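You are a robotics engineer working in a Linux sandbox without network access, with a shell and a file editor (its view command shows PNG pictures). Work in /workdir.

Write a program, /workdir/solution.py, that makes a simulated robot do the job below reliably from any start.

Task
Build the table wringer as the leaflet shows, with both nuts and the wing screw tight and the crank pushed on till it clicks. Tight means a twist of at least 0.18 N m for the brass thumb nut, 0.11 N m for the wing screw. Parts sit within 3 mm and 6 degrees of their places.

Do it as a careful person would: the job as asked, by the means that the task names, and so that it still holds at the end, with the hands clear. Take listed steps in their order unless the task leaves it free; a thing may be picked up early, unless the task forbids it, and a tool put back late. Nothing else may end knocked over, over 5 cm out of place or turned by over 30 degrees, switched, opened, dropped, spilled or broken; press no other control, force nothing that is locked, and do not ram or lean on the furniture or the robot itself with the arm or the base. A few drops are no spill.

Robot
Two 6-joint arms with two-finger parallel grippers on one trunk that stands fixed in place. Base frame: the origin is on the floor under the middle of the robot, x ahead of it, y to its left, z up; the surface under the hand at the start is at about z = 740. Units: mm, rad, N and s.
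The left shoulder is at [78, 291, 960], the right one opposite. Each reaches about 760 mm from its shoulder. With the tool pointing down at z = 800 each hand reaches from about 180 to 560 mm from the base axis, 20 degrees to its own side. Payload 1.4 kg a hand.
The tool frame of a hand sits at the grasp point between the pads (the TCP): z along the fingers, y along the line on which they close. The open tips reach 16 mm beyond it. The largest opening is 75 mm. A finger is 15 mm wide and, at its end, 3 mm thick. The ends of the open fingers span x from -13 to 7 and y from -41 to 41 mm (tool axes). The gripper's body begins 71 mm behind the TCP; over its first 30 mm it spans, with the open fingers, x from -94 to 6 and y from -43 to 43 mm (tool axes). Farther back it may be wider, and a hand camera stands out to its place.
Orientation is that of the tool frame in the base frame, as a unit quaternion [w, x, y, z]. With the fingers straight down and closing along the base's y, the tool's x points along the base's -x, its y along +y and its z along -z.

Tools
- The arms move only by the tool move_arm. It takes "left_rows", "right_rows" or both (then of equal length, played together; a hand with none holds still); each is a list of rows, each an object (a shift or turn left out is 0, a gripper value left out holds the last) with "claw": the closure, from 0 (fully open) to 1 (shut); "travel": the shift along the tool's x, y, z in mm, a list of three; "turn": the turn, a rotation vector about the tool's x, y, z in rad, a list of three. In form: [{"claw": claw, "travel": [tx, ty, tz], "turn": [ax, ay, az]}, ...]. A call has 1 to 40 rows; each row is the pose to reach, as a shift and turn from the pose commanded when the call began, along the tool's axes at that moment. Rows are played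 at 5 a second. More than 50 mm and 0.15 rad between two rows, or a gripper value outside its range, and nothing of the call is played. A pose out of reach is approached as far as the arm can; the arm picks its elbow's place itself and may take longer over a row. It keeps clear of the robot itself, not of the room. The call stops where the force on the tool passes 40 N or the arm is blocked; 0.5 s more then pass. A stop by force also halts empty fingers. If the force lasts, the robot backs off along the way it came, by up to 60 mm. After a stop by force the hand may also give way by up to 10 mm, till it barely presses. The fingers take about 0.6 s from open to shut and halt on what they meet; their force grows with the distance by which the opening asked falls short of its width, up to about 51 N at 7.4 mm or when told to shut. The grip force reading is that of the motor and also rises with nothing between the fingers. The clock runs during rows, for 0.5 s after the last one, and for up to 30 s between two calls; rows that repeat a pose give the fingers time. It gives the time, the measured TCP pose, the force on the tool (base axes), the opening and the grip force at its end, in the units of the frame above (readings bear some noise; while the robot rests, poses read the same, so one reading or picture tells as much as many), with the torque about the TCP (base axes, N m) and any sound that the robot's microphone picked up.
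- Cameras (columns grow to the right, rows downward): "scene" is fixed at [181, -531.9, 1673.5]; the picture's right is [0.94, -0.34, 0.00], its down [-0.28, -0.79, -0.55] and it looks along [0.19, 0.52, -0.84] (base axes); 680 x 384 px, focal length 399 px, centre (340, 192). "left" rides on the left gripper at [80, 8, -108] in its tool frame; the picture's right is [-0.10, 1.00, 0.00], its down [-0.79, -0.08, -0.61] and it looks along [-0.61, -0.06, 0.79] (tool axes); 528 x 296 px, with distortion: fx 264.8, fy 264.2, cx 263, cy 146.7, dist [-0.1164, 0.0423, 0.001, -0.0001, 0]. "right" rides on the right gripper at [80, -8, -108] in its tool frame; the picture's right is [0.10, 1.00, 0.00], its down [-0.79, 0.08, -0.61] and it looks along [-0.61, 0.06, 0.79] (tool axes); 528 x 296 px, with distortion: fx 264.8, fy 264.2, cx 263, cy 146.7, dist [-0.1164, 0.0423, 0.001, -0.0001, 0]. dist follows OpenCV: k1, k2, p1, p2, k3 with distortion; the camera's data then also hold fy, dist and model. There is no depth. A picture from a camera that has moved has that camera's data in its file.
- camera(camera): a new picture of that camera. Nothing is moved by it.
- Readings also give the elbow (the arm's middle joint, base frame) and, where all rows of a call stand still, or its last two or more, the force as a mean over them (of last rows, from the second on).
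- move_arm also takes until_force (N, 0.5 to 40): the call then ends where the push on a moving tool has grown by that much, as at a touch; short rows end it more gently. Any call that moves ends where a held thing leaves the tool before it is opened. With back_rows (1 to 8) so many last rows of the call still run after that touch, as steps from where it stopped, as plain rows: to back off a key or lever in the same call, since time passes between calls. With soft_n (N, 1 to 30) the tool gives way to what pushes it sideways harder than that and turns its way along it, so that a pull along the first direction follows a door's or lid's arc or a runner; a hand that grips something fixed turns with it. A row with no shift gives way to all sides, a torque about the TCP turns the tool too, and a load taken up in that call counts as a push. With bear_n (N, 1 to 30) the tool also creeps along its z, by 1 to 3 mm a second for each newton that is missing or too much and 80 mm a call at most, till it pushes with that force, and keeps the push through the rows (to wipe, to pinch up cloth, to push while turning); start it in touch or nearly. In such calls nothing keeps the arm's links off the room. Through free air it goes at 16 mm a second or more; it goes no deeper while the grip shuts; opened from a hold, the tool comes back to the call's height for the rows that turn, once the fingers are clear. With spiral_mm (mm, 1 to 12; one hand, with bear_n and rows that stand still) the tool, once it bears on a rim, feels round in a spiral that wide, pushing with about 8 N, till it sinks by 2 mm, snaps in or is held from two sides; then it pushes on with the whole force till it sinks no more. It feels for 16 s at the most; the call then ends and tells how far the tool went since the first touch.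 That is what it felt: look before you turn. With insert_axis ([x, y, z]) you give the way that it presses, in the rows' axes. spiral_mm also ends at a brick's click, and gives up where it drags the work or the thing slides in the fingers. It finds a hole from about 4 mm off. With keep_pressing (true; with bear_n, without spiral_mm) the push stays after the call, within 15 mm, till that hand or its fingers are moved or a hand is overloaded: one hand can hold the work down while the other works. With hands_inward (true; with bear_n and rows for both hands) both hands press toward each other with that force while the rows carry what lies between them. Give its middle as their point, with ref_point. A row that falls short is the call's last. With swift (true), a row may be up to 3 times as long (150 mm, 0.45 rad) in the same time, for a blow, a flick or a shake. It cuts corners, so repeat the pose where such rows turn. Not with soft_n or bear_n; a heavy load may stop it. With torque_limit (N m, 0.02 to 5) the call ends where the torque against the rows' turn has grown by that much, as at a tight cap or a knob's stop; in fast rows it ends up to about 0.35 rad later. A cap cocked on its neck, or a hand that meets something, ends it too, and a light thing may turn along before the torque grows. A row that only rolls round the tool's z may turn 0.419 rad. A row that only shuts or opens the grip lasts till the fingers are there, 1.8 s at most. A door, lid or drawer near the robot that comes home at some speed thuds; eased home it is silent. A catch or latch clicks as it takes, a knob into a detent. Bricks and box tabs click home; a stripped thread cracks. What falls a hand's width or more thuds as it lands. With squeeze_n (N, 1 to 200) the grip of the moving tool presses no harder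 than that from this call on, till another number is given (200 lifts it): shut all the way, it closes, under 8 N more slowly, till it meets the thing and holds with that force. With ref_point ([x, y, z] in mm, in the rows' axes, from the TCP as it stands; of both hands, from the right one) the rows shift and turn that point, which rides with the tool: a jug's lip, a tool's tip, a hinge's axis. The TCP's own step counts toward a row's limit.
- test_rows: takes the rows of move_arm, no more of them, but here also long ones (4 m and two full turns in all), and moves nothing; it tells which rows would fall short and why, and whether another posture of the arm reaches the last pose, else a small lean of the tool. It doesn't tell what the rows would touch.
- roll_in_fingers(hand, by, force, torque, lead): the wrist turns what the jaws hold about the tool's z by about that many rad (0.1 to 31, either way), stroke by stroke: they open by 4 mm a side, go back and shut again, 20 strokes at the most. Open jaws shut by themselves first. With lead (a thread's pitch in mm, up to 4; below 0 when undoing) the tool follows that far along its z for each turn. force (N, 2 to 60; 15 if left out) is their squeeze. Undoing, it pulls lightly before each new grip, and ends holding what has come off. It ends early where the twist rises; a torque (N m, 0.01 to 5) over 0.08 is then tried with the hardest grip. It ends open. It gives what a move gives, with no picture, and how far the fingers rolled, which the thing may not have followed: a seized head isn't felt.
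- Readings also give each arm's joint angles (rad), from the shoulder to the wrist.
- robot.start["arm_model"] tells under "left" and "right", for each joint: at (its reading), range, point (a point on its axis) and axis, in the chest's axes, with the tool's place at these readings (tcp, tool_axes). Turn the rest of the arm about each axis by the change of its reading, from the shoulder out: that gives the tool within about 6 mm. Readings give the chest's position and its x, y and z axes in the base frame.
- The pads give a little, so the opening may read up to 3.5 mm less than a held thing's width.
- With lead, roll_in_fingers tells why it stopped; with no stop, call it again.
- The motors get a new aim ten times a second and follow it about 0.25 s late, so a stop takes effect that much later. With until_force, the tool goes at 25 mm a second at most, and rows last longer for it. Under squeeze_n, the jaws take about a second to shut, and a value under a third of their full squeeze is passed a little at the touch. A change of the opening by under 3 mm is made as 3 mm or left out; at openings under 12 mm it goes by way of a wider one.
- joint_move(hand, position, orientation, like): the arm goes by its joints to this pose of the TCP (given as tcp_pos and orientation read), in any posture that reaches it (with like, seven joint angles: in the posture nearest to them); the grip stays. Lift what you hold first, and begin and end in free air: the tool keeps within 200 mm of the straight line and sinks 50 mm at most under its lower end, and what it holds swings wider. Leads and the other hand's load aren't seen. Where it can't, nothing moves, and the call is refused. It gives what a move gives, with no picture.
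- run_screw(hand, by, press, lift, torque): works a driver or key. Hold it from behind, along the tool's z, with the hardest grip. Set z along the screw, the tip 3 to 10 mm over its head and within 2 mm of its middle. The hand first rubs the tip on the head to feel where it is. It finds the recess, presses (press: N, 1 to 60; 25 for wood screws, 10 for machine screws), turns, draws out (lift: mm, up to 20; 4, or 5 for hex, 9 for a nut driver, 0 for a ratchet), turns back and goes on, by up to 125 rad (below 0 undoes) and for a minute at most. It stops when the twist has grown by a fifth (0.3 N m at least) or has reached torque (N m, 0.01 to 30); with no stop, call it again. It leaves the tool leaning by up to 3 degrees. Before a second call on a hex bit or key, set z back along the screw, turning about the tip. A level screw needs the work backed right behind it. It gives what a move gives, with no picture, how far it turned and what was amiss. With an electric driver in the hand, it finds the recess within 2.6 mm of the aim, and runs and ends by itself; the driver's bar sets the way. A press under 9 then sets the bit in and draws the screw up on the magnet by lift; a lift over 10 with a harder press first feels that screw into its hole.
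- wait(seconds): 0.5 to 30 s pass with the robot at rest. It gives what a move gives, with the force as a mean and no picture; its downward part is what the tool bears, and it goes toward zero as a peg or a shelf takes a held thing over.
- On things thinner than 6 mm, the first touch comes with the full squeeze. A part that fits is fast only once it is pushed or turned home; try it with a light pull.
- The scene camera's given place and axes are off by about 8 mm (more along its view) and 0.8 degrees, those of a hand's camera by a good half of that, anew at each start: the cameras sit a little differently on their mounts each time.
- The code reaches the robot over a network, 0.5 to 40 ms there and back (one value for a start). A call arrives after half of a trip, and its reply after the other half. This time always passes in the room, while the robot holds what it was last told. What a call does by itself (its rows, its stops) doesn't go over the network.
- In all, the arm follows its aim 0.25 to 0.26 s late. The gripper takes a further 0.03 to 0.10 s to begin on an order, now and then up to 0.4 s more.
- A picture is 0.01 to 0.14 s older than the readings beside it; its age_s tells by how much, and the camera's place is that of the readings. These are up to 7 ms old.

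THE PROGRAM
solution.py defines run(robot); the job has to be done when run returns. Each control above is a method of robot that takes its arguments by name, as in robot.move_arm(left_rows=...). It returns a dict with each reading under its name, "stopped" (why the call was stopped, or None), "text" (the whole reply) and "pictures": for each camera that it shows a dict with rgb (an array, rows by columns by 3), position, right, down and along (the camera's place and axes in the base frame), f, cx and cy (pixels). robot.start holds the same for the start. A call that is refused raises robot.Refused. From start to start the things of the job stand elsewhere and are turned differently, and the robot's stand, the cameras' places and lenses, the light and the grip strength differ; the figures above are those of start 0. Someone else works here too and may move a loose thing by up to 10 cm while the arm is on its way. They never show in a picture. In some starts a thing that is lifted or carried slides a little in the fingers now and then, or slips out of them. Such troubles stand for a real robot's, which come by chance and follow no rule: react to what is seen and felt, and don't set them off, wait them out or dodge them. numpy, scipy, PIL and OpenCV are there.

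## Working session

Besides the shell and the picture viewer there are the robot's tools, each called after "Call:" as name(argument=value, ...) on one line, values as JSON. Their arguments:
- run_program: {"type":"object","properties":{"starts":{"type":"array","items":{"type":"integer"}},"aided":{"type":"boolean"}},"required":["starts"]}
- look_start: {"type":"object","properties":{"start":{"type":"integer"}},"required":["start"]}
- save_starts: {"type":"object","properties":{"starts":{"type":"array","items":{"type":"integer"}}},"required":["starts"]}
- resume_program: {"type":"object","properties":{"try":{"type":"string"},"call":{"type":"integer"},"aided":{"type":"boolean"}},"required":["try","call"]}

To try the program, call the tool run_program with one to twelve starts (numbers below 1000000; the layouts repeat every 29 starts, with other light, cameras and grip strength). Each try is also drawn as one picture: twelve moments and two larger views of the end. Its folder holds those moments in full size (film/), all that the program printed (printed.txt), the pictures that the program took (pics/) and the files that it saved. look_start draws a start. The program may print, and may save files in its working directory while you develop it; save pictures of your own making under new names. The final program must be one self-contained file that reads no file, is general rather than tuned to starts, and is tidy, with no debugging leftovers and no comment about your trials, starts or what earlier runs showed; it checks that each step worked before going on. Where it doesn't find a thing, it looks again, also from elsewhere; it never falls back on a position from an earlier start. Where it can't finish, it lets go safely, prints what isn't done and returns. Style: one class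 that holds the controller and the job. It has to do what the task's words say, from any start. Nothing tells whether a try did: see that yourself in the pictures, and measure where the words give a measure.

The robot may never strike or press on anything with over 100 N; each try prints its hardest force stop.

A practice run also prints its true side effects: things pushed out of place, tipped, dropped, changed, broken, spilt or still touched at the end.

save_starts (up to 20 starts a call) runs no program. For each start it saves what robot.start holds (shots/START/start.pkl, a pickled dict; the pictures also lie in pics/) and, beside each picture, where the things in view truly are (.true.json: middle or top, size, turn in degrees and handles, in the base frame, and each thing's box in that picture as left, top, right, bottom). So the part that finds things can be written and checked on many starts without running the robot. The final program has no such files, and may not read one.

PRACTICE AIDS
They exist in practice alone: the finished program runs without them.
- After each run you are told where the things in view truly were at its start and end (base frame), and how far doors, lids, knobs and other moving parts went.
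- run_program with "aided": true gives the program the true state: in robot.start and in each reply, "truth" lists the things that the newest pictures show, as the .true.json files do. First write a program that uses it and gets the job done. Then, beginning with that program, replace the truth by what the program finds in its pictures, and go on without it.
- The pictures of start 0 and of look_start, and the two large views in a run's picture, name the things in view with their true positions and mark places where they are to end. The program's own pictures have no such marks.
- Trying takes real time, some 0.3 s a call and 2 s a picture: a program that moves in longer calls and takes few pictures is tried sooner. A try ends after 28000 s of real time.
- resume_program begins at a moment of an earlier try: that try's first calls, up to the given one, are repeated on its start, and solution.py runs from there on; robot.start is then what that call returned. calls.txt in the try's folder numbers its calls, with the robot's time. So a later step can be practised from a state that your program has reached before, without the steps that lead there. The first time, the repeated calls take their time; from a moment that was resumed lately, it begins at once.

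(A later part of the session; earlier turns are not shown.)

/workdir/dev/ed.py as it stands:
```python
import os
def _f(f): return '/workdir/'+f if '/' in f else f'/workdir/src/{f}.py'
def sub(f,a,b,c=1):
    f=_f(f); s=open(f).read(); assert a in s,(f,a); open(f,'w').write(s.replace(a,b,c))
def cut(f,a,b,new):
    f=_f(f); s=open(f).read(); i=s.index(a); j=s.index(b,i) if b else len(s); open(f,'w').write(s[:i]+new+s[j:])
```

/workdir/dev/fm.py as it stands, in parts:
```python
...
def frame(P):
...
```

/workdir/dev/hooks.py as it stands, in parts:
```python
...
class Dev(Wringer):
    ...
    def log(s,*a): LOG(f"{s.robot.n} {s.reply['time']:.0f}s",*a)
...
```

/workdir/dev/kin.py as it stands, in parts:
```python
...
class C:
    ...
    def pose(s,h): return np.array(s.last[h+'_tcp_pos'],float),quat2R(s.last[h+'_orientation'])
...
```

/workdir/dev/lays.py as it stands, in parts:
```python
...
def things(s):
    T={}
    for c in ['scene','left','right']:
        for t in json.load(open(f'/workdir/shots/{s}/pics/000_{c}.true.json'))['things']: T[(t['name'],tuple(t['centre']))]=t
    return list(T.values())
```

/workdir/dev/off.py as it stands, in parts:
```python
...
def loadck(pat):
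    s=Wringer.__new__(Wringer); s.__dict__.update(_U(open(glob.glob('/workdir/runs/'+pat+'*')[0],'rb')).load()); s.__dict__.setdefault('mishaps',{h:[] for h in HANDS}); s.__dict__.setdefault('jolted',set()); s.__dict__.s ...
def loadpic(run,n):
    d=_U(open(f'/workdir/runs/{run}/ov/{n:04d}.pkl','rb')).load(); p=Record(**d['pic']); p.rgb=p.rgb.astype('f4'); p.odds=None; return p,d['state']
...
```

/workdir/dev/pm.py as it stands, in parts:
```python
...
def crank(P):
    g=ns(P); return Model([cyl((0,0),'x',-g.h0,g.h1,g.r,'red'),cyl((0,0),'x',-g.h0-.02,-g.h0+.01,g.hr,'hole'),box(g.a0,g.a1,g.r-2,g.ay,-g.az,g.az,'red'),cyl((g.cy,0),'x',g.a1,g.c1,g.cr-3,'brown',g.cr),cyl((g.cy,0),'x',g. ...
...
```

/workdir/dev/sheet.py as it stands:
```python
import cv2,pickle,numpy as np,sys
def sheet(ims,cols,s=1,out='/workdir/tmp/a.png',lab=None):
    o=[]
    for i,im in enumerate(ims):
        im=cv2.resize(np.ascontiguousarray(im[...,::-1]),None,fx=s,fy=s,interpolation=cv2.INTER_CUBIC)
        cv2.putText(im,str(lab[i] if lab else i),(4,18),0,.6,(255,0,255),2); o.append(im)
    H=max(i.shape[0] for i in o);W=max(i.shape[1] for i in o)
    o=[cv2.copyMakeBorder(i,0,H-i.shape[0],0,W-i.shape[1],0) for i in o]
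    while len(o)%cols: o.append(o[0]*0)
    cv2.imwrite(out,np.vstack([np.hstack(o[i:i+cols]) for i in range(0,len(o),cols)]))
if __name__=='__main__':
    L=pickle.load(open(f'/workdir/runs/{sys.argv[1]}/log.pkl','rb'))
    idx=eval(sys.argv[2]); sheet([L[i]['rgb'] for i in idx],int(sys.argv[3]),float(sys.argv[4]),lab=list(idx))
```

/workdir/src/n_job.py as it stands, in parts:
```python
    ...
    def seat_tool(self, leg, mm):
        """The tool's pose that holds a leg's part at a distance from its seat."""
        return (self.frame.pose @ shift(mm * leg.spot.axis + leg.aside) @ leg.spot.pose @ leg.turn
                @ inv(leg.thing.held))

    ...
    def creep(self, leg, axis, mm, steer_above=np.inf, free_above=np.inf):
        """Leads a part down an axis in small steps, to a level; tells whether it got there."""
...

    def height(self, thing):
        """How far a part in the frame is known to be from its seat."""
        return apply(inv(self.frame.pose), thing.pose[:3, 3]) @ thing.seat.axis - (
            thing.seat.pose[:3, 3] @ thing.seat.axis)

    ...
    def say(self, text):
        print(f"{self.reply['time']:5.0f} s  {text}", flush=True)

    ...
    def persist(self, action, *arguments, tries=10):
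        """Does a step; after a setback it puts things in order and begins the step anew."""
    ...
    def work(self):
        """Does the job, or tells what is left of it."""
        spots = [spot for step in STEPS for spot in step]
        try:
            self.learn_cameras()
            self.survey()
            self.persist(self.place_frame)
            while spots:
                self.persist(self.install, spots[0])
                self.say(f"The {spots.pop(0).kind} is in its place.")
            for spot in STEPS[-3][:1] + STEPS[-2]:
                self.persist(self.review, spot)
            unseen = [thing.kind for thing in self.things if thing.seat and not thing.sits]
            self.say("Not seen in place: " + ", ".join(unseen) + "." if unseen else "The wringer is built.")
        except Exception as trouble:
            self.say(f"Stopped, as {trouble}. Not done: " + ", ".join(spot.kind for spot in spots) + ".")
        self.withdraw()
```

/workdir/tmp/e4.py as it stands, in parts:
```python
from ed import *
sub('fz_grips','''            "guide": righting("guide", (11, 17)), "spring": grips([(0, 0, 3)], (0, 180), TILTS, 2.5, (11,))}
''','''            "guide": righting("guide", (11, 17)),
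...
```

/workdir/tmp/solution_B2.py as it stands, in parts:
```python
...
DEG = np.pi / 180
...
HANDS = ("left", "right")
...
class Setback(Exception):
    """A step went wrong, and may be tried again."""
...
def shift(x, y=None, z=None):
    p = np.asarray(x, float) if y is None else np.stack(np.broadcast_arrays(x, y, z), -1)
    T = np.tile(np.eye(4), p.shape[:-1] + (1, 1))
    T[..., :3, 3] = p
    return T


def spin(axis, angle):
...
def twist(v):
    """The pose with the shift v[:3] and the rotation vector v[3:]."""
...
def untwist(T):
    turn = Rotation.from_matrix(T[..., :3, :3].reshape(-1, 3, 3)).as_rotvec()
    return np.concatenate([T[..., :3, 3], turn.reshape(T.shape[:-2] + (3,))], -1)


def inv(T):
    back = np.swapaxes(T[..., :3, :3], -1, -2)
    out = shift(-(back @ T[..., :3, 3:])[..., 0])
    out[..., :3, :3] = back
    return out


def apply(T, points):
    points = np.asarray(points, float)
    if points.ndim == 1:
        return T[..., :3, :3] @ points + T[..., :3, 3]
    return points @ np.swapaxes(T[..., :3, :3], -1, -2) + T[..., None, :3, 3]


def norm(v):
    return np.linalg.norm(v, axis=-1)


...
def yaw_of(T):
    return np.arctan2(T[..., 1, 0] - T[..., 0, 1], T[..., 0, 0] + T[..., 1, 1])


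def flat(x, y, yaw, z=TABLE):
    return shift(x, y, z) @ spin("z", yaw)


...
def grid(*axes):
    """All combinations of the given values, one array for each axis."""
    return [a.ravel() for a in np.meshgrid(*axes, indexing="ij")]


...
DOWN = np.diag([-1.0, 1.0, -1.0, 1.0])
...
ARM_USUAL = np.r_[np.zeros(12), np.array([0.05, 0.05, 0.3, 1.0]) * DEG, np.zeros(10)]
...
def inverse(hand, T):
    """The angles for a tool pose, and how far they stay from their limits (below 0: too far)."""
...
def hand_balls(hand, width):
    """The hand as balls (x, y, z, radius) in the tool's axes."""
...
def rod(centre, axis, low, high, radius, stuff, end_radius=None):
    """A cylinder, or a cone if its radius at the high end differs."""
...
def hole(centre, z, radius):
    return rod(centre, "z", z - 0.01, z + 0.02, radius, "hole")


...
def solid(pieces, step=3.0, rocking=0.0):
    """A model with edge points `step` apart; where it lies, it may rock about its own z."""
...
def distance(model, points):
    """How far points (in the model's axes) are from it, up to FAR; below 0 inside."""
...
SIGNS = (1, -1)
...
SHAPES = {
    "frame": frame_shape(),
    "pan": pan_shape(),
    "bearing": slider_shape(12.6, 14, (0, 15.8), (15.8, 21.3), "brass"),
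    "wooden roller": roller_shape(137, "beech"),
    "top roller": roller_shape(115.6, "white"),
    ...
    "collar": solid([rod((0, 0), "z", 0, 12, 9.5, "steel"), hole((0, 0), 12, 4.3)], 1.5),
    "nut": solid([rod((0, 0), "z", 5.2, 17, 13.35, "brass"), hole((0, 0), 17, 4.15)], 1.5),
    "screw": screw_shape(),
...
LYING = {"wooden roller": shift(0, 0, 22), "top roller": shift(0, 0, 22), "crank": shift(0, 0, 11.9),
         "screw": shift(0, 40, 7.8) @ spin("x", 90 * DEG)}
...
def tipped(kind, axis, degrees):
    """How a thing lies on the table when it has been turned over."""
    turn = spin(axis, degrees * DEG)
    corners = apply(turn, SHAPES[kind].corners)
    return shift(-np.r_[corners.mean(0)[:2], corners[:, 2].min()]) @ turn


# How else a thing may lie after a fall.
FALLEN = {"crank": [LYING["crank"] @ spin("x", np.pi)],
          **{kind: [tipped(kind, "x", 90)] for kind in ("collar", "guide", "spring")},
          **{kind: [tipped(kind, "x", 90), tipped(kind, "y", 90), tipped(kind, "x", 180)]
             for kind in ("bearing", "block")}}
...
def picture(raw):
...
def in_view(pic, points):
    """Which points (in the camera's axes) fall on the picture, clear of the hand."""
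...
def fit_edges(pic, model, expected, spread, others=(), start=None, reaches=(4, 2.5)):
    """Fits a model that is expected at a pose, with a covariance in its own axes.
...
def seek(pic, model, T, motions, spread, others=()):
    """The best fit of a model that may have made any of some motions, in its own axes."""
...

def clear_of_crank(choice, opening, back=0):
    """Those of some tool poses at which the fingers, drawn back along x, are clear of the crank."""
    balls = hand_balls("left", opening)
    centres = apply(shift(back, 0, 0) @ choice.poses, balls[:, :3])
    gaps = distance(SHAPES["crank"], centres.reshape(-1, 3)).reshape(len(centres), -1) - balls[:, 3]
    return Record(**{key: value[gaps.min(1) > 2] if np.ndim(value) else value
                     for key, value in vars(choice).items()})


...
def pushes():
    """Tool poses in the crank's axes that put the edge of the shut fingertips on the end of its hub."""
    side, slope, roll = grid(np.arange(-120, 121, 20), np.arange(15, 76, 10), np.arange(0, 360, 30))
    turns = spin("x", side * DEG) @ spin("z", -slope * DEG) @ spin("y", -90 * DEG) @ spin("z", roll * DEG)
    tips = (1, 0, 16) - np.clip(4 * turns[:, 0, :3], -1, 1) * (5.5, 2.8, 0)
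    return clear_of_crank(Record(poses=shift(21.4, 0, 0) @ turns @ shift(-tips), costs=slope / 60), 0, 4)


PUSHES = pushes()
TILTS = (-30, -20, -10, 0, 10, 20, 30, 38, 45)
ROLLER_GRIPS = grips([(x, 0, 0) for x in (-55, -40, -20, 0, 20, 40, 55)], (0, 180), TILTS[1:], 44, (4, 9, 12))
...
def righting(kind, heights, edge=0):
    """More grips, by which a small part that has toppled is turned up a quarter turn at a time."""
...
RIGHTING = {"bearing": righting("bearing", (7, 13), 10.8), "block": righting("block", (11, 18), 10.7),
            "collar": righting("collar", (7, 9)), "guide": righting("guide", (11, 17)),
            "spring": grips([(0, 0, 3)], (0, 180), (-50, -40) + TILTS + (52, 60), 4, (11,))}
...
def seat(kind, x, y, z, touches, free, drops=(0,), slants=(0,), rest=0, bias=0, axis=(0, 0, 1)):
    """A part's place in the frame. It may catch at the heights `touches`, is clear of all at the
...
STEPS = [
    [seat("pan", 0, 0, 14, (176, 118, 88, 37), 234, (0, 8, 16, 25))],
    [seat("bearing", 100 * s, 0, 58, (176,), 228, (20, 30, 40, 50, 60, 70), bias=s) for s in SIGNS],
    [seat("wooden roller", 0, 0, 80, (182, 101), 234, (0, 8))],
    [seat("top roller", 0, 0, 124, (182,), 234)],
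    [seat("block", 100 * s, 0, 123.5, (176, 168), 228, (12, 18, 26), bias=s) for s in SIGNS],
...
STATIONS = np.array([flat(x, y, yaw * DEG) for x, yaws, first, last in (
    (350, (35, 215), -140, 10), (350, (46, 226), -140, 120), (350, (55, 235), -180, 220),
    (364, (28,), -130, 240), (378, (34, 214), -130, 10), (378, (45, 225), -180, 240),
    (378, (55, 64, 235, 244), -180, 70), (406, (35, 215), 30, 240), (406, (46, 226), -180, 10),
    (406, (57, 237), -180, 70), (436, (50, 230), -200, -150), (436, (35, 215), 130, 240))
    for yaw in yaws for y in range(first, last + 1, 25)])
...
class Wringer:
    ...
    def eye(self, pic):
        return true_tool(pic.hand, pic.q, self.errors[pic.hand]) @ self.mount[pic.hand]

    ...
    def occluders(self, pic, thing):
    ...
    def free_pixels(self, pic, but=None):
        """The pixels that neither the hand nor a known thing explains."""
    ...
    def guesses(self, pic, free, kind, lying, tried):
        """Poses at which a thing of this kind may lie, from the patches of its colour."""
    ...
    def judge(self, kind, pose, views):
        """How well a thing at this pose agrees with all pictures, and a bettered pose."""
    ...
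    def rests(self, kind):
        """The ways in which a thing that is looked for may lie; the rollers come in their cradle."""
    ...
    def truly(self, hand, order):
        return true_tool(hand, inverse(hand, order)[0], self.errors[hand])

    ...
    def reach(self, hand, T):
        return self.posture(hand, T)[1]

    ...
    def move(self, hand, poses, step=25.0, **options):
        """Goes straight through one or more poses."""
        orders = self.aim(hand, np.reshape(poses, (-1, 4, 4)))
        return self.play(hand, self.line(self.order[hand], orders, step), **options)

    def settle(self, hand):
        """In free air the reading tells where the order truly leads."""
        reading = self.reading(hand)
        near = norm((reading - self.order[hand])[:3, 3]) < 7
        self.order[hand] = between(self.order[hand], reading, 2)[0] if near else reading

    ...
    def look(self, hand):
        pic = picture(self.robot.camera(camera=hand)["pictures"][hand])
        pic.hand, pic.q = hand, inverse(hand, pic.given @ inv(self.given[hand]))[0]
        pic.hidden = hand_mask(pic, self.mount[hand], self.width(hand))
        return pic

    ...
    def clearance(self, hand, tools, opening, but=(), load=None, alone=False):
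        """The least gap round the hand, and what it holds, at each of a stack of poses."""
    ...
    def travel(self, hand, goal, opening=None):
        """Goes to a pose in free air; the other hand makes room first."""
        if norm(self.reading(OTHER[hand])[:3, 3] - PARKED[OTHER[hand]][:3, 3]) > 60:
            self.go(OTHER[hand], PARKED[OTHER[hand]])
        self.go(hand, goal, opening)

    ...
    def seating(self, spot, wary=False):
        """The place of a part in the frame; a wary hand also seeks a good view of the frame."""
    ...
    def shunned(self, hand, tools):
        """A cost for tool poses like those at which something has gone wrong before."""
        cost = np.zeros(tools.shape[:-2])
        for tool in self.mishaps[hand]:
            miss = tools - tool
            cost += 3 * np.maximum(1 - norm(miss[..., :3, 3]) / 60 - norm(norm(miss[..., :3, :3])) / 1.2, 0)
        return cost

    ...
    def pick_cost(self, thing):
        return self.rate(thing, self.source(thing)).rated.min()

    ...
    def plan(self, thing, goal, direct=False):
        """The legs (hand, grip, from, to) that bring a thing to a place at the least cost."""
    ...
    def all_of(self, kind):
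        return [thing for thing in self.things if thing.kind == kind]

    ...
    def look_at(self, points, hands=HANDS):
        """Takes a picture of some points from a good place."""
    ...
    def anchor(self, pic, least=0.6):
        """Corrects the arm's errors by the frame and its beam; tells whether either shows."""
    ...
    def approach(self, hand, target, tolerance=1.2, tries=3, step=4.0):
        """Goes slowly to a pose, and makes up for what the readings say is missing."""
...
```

```bash
cd /workdir; export OMP_NUM_THREADS=1; cat > /tmp/e.py <<'E'
from ed import *
sub('fz_grips','''def clear_of_crank(choice, opening, back=0):
    """Those of some tool poses at which the fingers, drawn back along x, are clear of the crank."""''','''def clear_of_crank(choice, opening, back=(0, 0, 0)):
    """Those of some tool poses at which the fingers, drawn back a little, are clear of the crank."""''')
sub('fz_grips','apply(shift(back, 0, 0) @ choice.poses','apply(shift(*back) @ choice.poses')
sub('fz_grips','''    return clear_of_crank(Record(poses=shift(21.4, 0, 0) @ turns @ shift(-tips), costs=slope / 60), 0, 4)


PUSHES = pushes()
''','''    poses = shift(21.4, 0, 0) @ turns @ shift(-tips)
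    return clear_of_crank(Record(poses=poses, costs=slope / 60), 0, (4, 0, 0))


def nudges(side):
    """Tool poses in the hanging crank's axes that put the shut fingertips on one side of its handle."""
    yaw, tilt, lean = grid(range(0, 360, 20), (-10, 0, 15, 30, 45), (-25, 0, 25))
    poses = (HANDLE @ spin("x", 90 * DEG) @ shift(0, 0, -4) @ spin("z", yaw * DEG) @ spin("y", -tilt * DEG)
             @ spin("x", lean * DEG) @ DOWN @ shift(0, 0, -16))
    balls = hand_balls("left", 0)
    x, y, z = np.moveaxis(apply(inv(HANDLE) @ poses, balls[:, :3]), -1, 0)
    across = np.sqrt(np.maximum((12 + balls[:, 3]) ** 2 - y ** 2, 0))
    out = np.where(across > 0, across - side * z, 0)
    touch = np.arange(len(out)), out.argmax(1)
    square, poses = (abs(x[touch]) < 16) & (abs(y[touch]) < 5), shift(0, 0, side * out[touch]) @ poses
    costs = (tilt / 60) ** 2 + abs(lean) / 60 + abs(y[touch]) / 8
    return clear_of_crank(Record(poses=poses[square], costs=costs[square]), 0, (0, 0, 5 * side))


# The middle of the crank's handle, and how far from straight down the crank may hang.
HANDLE, PLUMB = shift(47, 60, 0), 3.5 * DEG
PUSHES, NUDGES = pushes(), {side: nudges(side) for side in SIGNS}
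''')
sub('n_job','''    def height(self, thing):''','''    def crank_angle(self, crank):
        """Measures how far the crank is turned from hanging straight down."""
        x, turn = grid((-3, 0, 3), np.arange(-33, 34, 3) * DEG)
        spread, angles, weights = np.diag([2, 2, 2, 0.003, 0.0005, 0.0005]), [], []
        for _ in range(6):
            if len(angles) < 2:
                pic = self.look_at(apply(crank.pose, crank.model.points))
                self.anchor(pic)
                home = inv(self.eye(pic)) @ self.frame.pose @ crank.seat.pose
                fit = seek(pic, crank.model, home, shift(x, 0, 0) @ spin("x", turn), spread,
                           self.occluders(pic, crank))
                if fit.share > 0.7 and fit.count > 50:
                    angles.append(untwist(inv(home) @ fit.T)[3])
                    weights.append(1 / np.linalg.inv(fit.info + np.linalg.inv(spread))[3, 3])
        if not angles:
            raise Setback("the crank can't be made out")
        angle = np.average(angles, weights=weights)
        crank.pose = self.frame.pose @ crank.seat.pose @ spin("x", angle)
        return angle

    def nudging(self, crank, side, mm):
        """The best way to push the crank's handle sideways, from a distance, as a leg."""
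        choice, axis, costs = NUDGES[side], np.array([0.0, side, 0]), []
        tools = self.frame.pose @ crank.seat.pose @ choice.poses
        ways = shift(np.outer((0, mm, mm), self.frame.pose[:3, :3] @ axis) + np.diag((0, 0, 30)))[:, None] @ tools
        for hand in HANDS:
            margin = self.reach(hand, ways).min(0)
            gap = np.min([self.clearance(hand, way, 0, [crank], alone=True) for way in ways], 0)
            costs.append(np.where((margin > 0.04) & (gap > 5), choice.costs + self.shunned(hand, tools)
                                  + 2 * np.maximum(1 - margin / 0.25, 0) ** 2
                                  + 4 * np.maximum(1 - gap / 16, 0) ** 2, np.inf))
        if np.isinf(costs).all():
            raise Setback("no hand can turn the crank straight")
        h, k = np.unravel_index(np.argmin(costs), np.shape(costs))
        return Record(hand=HANDS[h], spot=Record(pose=crank.seat.pose @ HANDLE, axis=axis), aside=np.zeros(3),
                      turn=np.eye(4), thing=Record(held=inv(choice.poses[k]) @ HANDLE, model=crank.model))

    def straighten(self, crank):
        """Nudges the crank round till it hangs straight down, as the leaflet shows."""
        angle = self.crank_angle(crank)
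        for _ in range(3):
            if abs(angle) > PLUMB:
                self.say(f"The crank hangs {abs(angle) / DEG:.0f} degrees askew.")
                out = HANDLE[1, 3] * np.sin(abs(angle)) + 12
                leg = self.nudging(crank, int(np.sign(angle)), out)
                hover = shift(0, 0, 30) @ self.seat_tool(leg, out)
                self.travel(leg.hand, hover, 0)
                self.settle(leg.hand)
                self.anchor(self.look(leg.hand))
                self.approach(leg.hand, self.seat_tool(leg, out), 2, 1)
                self.creep(leg, leg.spot.axis, 0.5, 4, -np.inf)
                self.move(leg.hand, [self.seat_tool(leg, out), hover], 6)
                angle = self.crank_angle(crank)
        if abs(angle) > PLUMB:
            raise Setback("the crank does not hang straight")
        self.say(f"The crank hangs {abs(angle) / DEG:.1f} degrees from straight down.")

    def height(self, thing):''')
sub('n_job','''                self.persist(self.review, spot)
''','''                self.persist(self.review, spot)
            self.persist(self.straighten, *self.all_of("crank"), tries=2)
''')
sub('n_job','''            self.say(f"Stopped, as {trouble}. Not done: " + ", ".join(spot.kind for spot in spots) + ".")''','''            left = ", ".join(spot.kind for spot in spots) or "the last checks"
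            self.say(f"Stopped, as {trouble}. Not done: {left}.")''')
E
PYTHONPATH=dev python3 /tmp/e.py; cp -r src tmp/src_crank; grep -n "def hole" -A3 src/*.py; grep -c "def nudging\|def straighten\|def crank_angle" src/*.py | grep -v :0
cat > /tmp/t1.py <<'E'
exec(open('/workdir/dev/off.py').read())
import os
print({k:len(v.poses) for k,v in NUDGES.items()},len(PUSHES.poses))
def state(run):
    s=loadck(run+'/ck00'); ns=[int(f[-8:-4]) for f in sorted(glob.glob(f'runs/{run}/ov/*.pkl'))]
    p,st=loadpic(run,ns[-1]); s.things=st['things']; s.errors=st['errors']; s.cov=st['cov']; s.mount=st['mount']; s.frame=s.things[0]; return s,ns
class Fake:
    Refused=ValueError
    def __init__(f,s): f.s=s; f.n=0; f.tr=[]
    def move_arm(f,**a):
        s=f.s; r=dict(s.reply); r['stopped']=None; r['text']=''; f.n+=1
        for h in HANDS:
            if h+'_rows' in a:
                rows=a[h+'_rows']; V=np.array([[*w['travel'],*w['turn']] for w in rows]); d=np.diff(np.r_[[np.zeros(6)],V],axis=0); assert norm(d[:,:3]).max()<50.1
                T=s.order[h]@twist(V[-1]); r[h+'_tcp_pos']=T[:3,3]; r[h+'_orientation']=np.roll(Rotation.from_matrix(T[:3,:3]).as_quat(),1); r[h+'_width']=s.opening[h]; r[h+'_force']=np.zeros(3)
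                t=s.truly(h,T); b=hand_balls(h,round(s.opening[h])); home=s.frame.pose@STEPS[-1][0].pose
                f.tr.append(round(float((distance(SHAPES['crank'],apply(inv(home)@t,b[:,:3]))-b[:,3]).min()),1))
        return r
for run in ('052_start303','052_start311','050_start295','052_start304','052_start301','052_start305','052_start309','052_start306'):
    s,ns=state(run); c=s.all_of('crank')[0]; res=[]
    for sg in (1,-1):
        s.robot=Fake(s); seq=iter((sg*15*DEG,0.01)); s.look=lambda h:None; s.anchor=lambda p:True; s.say=lambda t:None
        def ca(crank):
            a=next(seq); crank.pose=s.frame.pose@crank.seat.pose@spin('x',a); return a
        s.crank_angle=ca
        try: s.straighten(c); res.append(s.robot.tr[-9:])
        except Setback as e: res.append(str(e))
    print(run,s.frame.pose[:2,3].round(),round(yaw_of(s.frame.pose)/DEG),res,flush=True)
s,ns=state('052_start303'); s.things=[t for t in s.things if t.seat or t is s.frame]; c=s.all_of('crank')[0]; bad=[]
for S in STATIONS[::3]:
    M=S@inv(s.frame.pose)
    for t in s.things: t.pose=M@t.pose
    for sg in (1,-1):
        try: s.nudging(c,sg,28)
        except Setback: bad.append((*S[:2,3].round().tolist(),round(yaw_of(S)/DEG),sg))
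print(len(STATIONS[::3]),bad)
E
timeout 100 python3 /tmp/t1.py &
cat > /tmp/t2.py <<'E'
exec(open('/workdir/dev/off.py').read())
for run in ('052_start303','052_start311','050_start295','052_start308','052_start306'):
    s=loadck(run+'/ck00'); ns=[int(f[-8:-4]) for f in sorted(glob.glob(f'runs/{run}/ov/*.pkl'))]; out=[]
    for n in ns[-7:]:
        p,st=loadpic(run,n); s.things=st['things']; s.errors=st['errors']; s.cov=st['cov']; s.mount=st['mount']; s.seen_at=st['seen_at']; s.frame=s.things[0]; c=s.all_of('crank')[0]
        if not c.seat: continue
        s.look_at=lambda pts:p; s.anchor=lambda p:True
        try: out.append(round(s.crank_angle(c)/DEG,1))
        except Setback: out.append(None)
    print('angle',run,[o and float(o) for o in out],flush=True)
E
timeout 100 python3 /tmp/t2.py; wait
```

```text
src/d_shapes.py:37:def hole(centre, z, radius):
src/d_shapes.py-38-    return rod(centre, "z", z - 0.01, z + 0.02, radius, "hole")
src/d_shapes.py-39-
src/d_shapes.py-40-
src/n_job.py:3
{1: 92, -1: 93} 950
052_start303 [383. 190.] -136 [[21.8, 18.8, 17.5, 16.6, 14.0, 9.5, 5.0, 0.5, 21.8], 'no hand can turn the crank straight']
angle 052_start303 [None, 10.6, 10.6, 10.6, 10.6, None]
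052_start311 [345.  30.] -123 [[21.8, 18.8, 17.5, 16.6, 14.0, 9.5, 5.0, 0.5, 21.8], 'no hand can turn the crank straight']
angle 052_start311 [None, 18.5, None, None, None, None]
050_start295 [367. 177.] 47 [[22.4, 18.6, 17.1, 14.7, 11.1, 7.8, 4.8, 0.6, 22.4], [21.6, 18.0, 16.6, 15.5, 13.9, 9.5, 5.0, 0.6, 21.6]]
052_start304 [344.  56.] -128 [[21.8, 18.8, 17.5, 16.6, 14.0, 9.5, 5.0, 0.5, 21.8], 'no hand can turn the crank straight']
angle 050_start295 [None, -4.6, -5.1, -4.5, None, -4.6, None]
052_start301 [359.  34.] 42 [[22.4, 18.6, 17.1, 14.7, 11.1, 7.8, 4.8, 0.6, 22.4], [22.5, 19.9, 17.0, 13.7, 10.8, 8.2, 4.7, 0.6, 22.5]]
angle 052_start308 [-0.6, None, 3.0, None, None, None, None]
angle 052_start306 [None, 3.6, 3.4, 3.4, None, None]
052_start305 [395. 177.] 37 [[21.0, 17.4, 16.1, 15.4, 13.0, 9.5, 5.0, 0.5, 21.0], [22.3, 18.3, 17.1, 15.7, 12.3, 8.5, 5.0, 0.6, 22.3]]
052_start309 [408.  79.] 68 [[22.4, 18.6, 17.1, 14.7, 11.1, 7.8, 4.8, 0.6, 22.4], [22.8, 20.8, 18.5, 15.2, 11.9, 8.9, 4.9, 0.6, 22.8]]
052_start306 [385. 223.] -137 [[22.4, 19.5, 18.4, 16.6, 13.5, 9.6, 5.1, 0.6, 22.4], 'no hand can turn the crank straight']
83 [(350.0, -90.0, -145, -1), (350.0, -15.0, -145, -1), (350.0, -90.0, -134, -1), (350.0, -15.0, -134, -1), (350.0, 60.0, -134, -1), (350.0, -155.0, -125, -1), (350.0, -80.0, -125, -1), (350.0, -5.0, -125, -1), (350.0, 70.0, -125, -1), (350.0, 145.0, -125, -1), (350.0, 220.0, -125, -1), (364.0, -5.0, 28, -1), (364.0, 70.0, 28, -1), (378.0, -80.0, 34, -1), (378.0, -5.0, 34, -1), (378.0, -80.0, -146, -1), (378.0, -5.0, -146, -1), (378.0, -130.0, 45, -1), (378.0, -180.0, -135, -1), (378.0, -105.0, -135, -1), (378.0, -30.0, -135, -1), (378.0, 45.0, -135, -1), (378.0, 120.0, -135, -1), (378.0, 195.0, -135, -1), (378.0, 20.0, 64, 1), (378.0, -180.0, -125, 1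), (378.0, -180.0, -125, -1), (378.0, -105.0, -125, 1), (378.0, -105.0, -125, -1), (378.0, -30.0, -125, 1), (378.0, -30.0, -125, -1), (378.0, 45.0, -125, 1), (378.0, 45.0, -125, -1), (378.0, -155.0, -116, 1), (378.0, -155.0, -116, -1), (378.0, -80.0, -116, 1), (378.0, -80.0, -116, -1), (378.0, -5.0, -116, 1), (378.0, -5.0, -116, -1), (378.0, 70.0, -116, 1), (378.0, 70.0, -116, -1), (406.0, 80.0, 35, 1), (406.0, 80.0, 35, -1), (406.0, 155.0, 35, 1), (406.0, 155.0, 35, -1), (406.0, 230.0, 35, 1), (406.0, 230.0, 35, -1), (406.0, 80.0, -145, 1), (406.0, 80.0, -145, -1), (406.0, 155.0, -145, 1), (406.0, 155.0, -145, -1), (406.0, 230.0, -145, 1), (406.0, 230.0, -145, -1), (406.0, -130.0, 46, 1), (406.0, -130.0, 46, -1), (406.0, -55.0, 46, 1), (406.0, -55.0, 46, -1), (406.0, -180.0, -134, 1), (406.0, -180.0, -134, -1), (406.0, -105.0, -134, 1), (406.0, -105.0, -134, -1), (406.0, -30.0, -134, 1), (406.0, -30.0, -134, -1), (406.0, -155.0, 57, 1), (406.0, -155.0, 57, -1), (406.0, -80.0, 57, 1), (406.0, -80.0, 57, -1), (406.0, -5.0, 57, 1), (406.0, -5.0, 57, -1), (406.0, 70.0, 57, 1), (406.0, 70.0, 57, -1), (406.0, -130.0, -123, 1), (406.0, -130.0, -123, -1), (406.0, -55.0, -123, 1), (406.0, -55.0, -123, -1), (406.0, 20.0, -123, 1), (406.0, 20.0, -123, -1), (436.0, -200.0, 50, 1), (436.0, -200.0, 50, -1), (436.0, -200.0, -130, 1), (436.0, -200.0, -130, -1), (436.0, 130.0, 35, 1), (436.0, 130.0, 35, -1), (436.0, 205.0, 35, 1), (436.0, 205.0, 35, -1), (436.0, 155.0, -145, 1), (436.0, 155.0, -145, -1), (436.0, 230.0, -145, 1), (436.0, 230.0, -145, -1)]
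numpy/linalg/_linalg.py:2828: RuntimeWarning: overflow encountered in multiply
  s = (x.conj() * x).real
<string>:75: RuntimeWarning: overflow encountered in matmul
<string>:66: RuntimeWarning: overflow encountered in matmul
<string>:75: RuntimeWarning: invalid value encountered in add
/tmp/t1.py:32: RuntimeWarning: overflow encountered in matmul
  for t in s.things: t.pose=M@t.pose
<string>:3059: RuntimeWarning: invalid value encountered in matmul
<string>:3060: RuntimeWarning: invalid value encountered in matmul
<string>:75: RuntimeWarning: invalid value encountered in matmul
<string>:66: RuntimeWarning: invalid value encountered in matmul
/tmp/t1.py:31: RuntimeWarning: invalid value encountered in matmul
  M=S@inv(s.frame.pose)
/tmp/t1.py:32: RuntimeWarning: invalid value encountered in matmul
  for t in s.things: t.pose=M@t.pose
```

```bash
cd /workdir; export OMP_NUM_THREADS=1; cat > /tmp/e.py <<'E'
from ed import *
sub('e_parts','''    "nut": solid([rod((0, 0), "z", 5.2, 17, 13.35, "brass"), hole((0, 0), 17, 4.15)], 1.5),''','''    "nut": solid([rod((0, 0), "z", 5.2, 17, 13.35, "brass"), rod((0, 0), "z", 0, 5.2, 8, "brass"),
                  hole((0, 0), 17, 4.15), rod((0, 0), "z", -0.02, 0.01, 4.15, "hole")], 1.5),''')
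sub('e_parts','''FALLEN = {"crank": [LYING["crank"] @ spin("x", np.pi)],
''','''FALLEN = {"crank": [LYING["crank"] @ spin("x", np.pi)],
          "nut": [tipped("nut", "x", 90), tipped("nut", "x", 180)],
''')
sub('fz_grips','''            "collar": righting("collar", (7, 9)), ''','''            "nut": righting("nut", (8.5, 11, 13.5)),
            "collar": righting("collar", (7, 9)), ''')
E
PYTHONPATH=dev python3 /tmp/e.py
cat > /tmp/t1.py <<'E'
exec(open('/workdir/dev/off.py').read())
s=loadck('053_start302/ck0044'); s.things=[t for t in s.things if t.kind=='nut']; s.table=None
for t in s.things: t.lost=True
for name,truth in (('790_left','down'),('793_left','down'),('795_left','down'),('814_left','down'),('655_right','up'),('667_right','up'),('671_left','up'),('651_left','up')):
    f='runs/054_start321/pics/'+name; raw=json.load(open(f+'.json')); raw['rgb']=cv2.imread(f+'.png')[...,::-1].copy()
    p=picture(raw); p.hand=h=name.split('_')[1]; p.q=inverse(h,p.given@inv(s.given[h]))[0]
    s.errors[h]=ARM_USUAL.copy(); p.hidden=cv2.dilate((p.rgb.max(2)<75).astype('u1')*(np.arange(296)[:,None]>112).astype('u1'),np.ones((5,5)))>0
    free=s.free_pixels(p); out=[]
    for lying in s.rests('nut'):
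        ms=[s.judge('nut',pose,[(p,free)]) for pose in s.guesses(p,free,'nut',lying,[])]
        m,q=max(ms,key=lambda a:a[0],default=(0,np.eye(4))); out.append(f'zz{lying[2,2]:.0f}: {m:.2f} {q[:2,3].round()}')
    print(name,truth,out,flush=True)
s=loadck('053_start302/ck0702'); t=s.all_of('nut')[0]; s.frame.pose=flat(413,-18,225*DEG)
for x,y,yaw,k in ((381,-271,0,1),(500,330,60,1),(600,100,0,1),(381,-271,40,0)):
    t.pose=flat(x,y,yaw*DEG)@FALLEN['nut'][k]; t0=time.time()
    try:
        legs=s.plan(t,s.seating(STEPS[8][0],wary=True)); print(x,y,k,round(s.pick_cost(t),1),[(l.hand,float(l.start.pose[2,2].round(1)),float(l.end.pose[2,2].round(1)),round(float(l.cost),1)) for l in legs],round(time.time()-t0,1))
    except Exception as e: print(x,y,k,s.pick_cost(t),repr(e))
E
timeout 100 python3 /tmp/t1.py &
cat > /tmp/t2.py <<'E'
exec(open('/workdir/dev/off.py').read())
import re
old=solid([rod((0, 0), "z", 5.2, 17, 13.35, "brass"), hole((0, 0), 17, 4.15)], 1.5); new=SHAPES['nut']; R=[]
for run in ('052_start300','052_start301','052_start303','052_start304','052_start305'):
    s=loadck(run+'/ck00')
    ns=sorted({int(m) for m in re.findall(r'(?:load|meas|gauge|GAUGE) (\d+) nut',open(f'runs/{run}/log.txt').read())}|{int(f[-8:-4]) for f in sorted(glob.glob(f'runs/{run}/ov/*.pkl')) if 600<int(f[-8:-4])<900})
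    for n in ns:
        try: p,st=loadpic(run,n)
        except Exception: continue
        s.things=st['things']; s.errors=st['errors']; s.cov=st['cov']; s.mount=st['mount']
        for t in s.all_of('nut'):
            T=inv(st['mount'][p.hand])@t.held if t.hand==p.hand else inv(s.eye(p))@t.pose
            if not 0<T[2,3]<260 or not in_view(p,apply(T,old.corners)).mean()>.5: continue
            fs=[fit_edges(p,M,T,np.diag([2,2,2,.0005,.0005,.0005]),s.occluders(p,t),reaches=(4,2.5)) for M in (old,new)]
            if fs[0].share>.6: R.append([1 if t.hand else 2 if t.seat else 0,fs[0].share,fs[1].share,norm(untwist(inv(fs[0].T)@fs[1].T)[:3])])
R=np.array(R)
for k in range(3):
    A=R[R[:,0]==k]; print('table hand seat'.split()[k],len(A),A[:,1:].mean(0),'worst drop',(A[:,1]-A[:,2]).max().round(2),'worst shift',A[:,3].max().round(2))
E
timeout 100 python3 /tmp/t2.py; wait
```

```text
790_left down ['zz1: 1.14 [658.  29.]', 'zz0: 0.78 [652.  40.]', 'zz-1: 1.22 [659.  26.]']
793_left down ['zz1: 0.84 [662.  33.]', 'zz0: 0.83 [666.  38.]', 'zz-1: 0.99 [667.  30.]']
795_left down ['zz1: 1.03 [657.  24.]', 'zz0: 0.91 [662.  37.]', 'zz-1: 1.08 [659.  21.]']
814_left down ['zz1: 1.06 [325. -97.]', 'zz0: 0.83 [312. -96.]', 'zz-1: 0.98 [328. -98.]']
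655_right up ['zz1: 1.26 [ 451. -174.]', 'zz0: 0.82 [ 438. -175.]', 'zz-1: 0.89 [ 455. -173.]']
667_right up ['zz1: 1.30 [321. -82.]', 'zz0: 0.85 [309. -82.]', 'zz-1: 0.73 [325. -81.]']
671_left up ['zz1: 1.06 [ 325. -101.]', 'zz0: 0.65 [ 334. -104.]', 'zz-1: 0.67 [ 328. -102.]']
table 45 [0.89 0.89 0.02] worst drop 0.07 worst shift 0.21
hand 40 [0.94 0.94 0.01] worst drop 0.0 worst shift 0.24
seat 51 [0.88 0.88 0.04] worst drop 0.12 worst shift 0.31
651_left up ['zz1: 0.98 [581. -46.]', 'zz0: 0.68 [568. -41.]', 'zz-1: 0.69 [629.   6.]']
381 -271 1 2.5 [('right', -1.0, 0.0, 7.1), ('right', 0.0, 1.0, 5.1)] 8.2
500 330 1 2.8 [('left', -1.0, 0.0, 7.5), ('left', 0.0, 0.0, 6.2), ('left', 0.0, 1.0, 3.7)] 6.6
600 100 1 inf Setback('no grips lead the nut to its place')
381 -271 0 1.6 [('right', 0.0, 0.0, 5.7), ('right', 0.0, 1.0, 3.6)] 3.7
```

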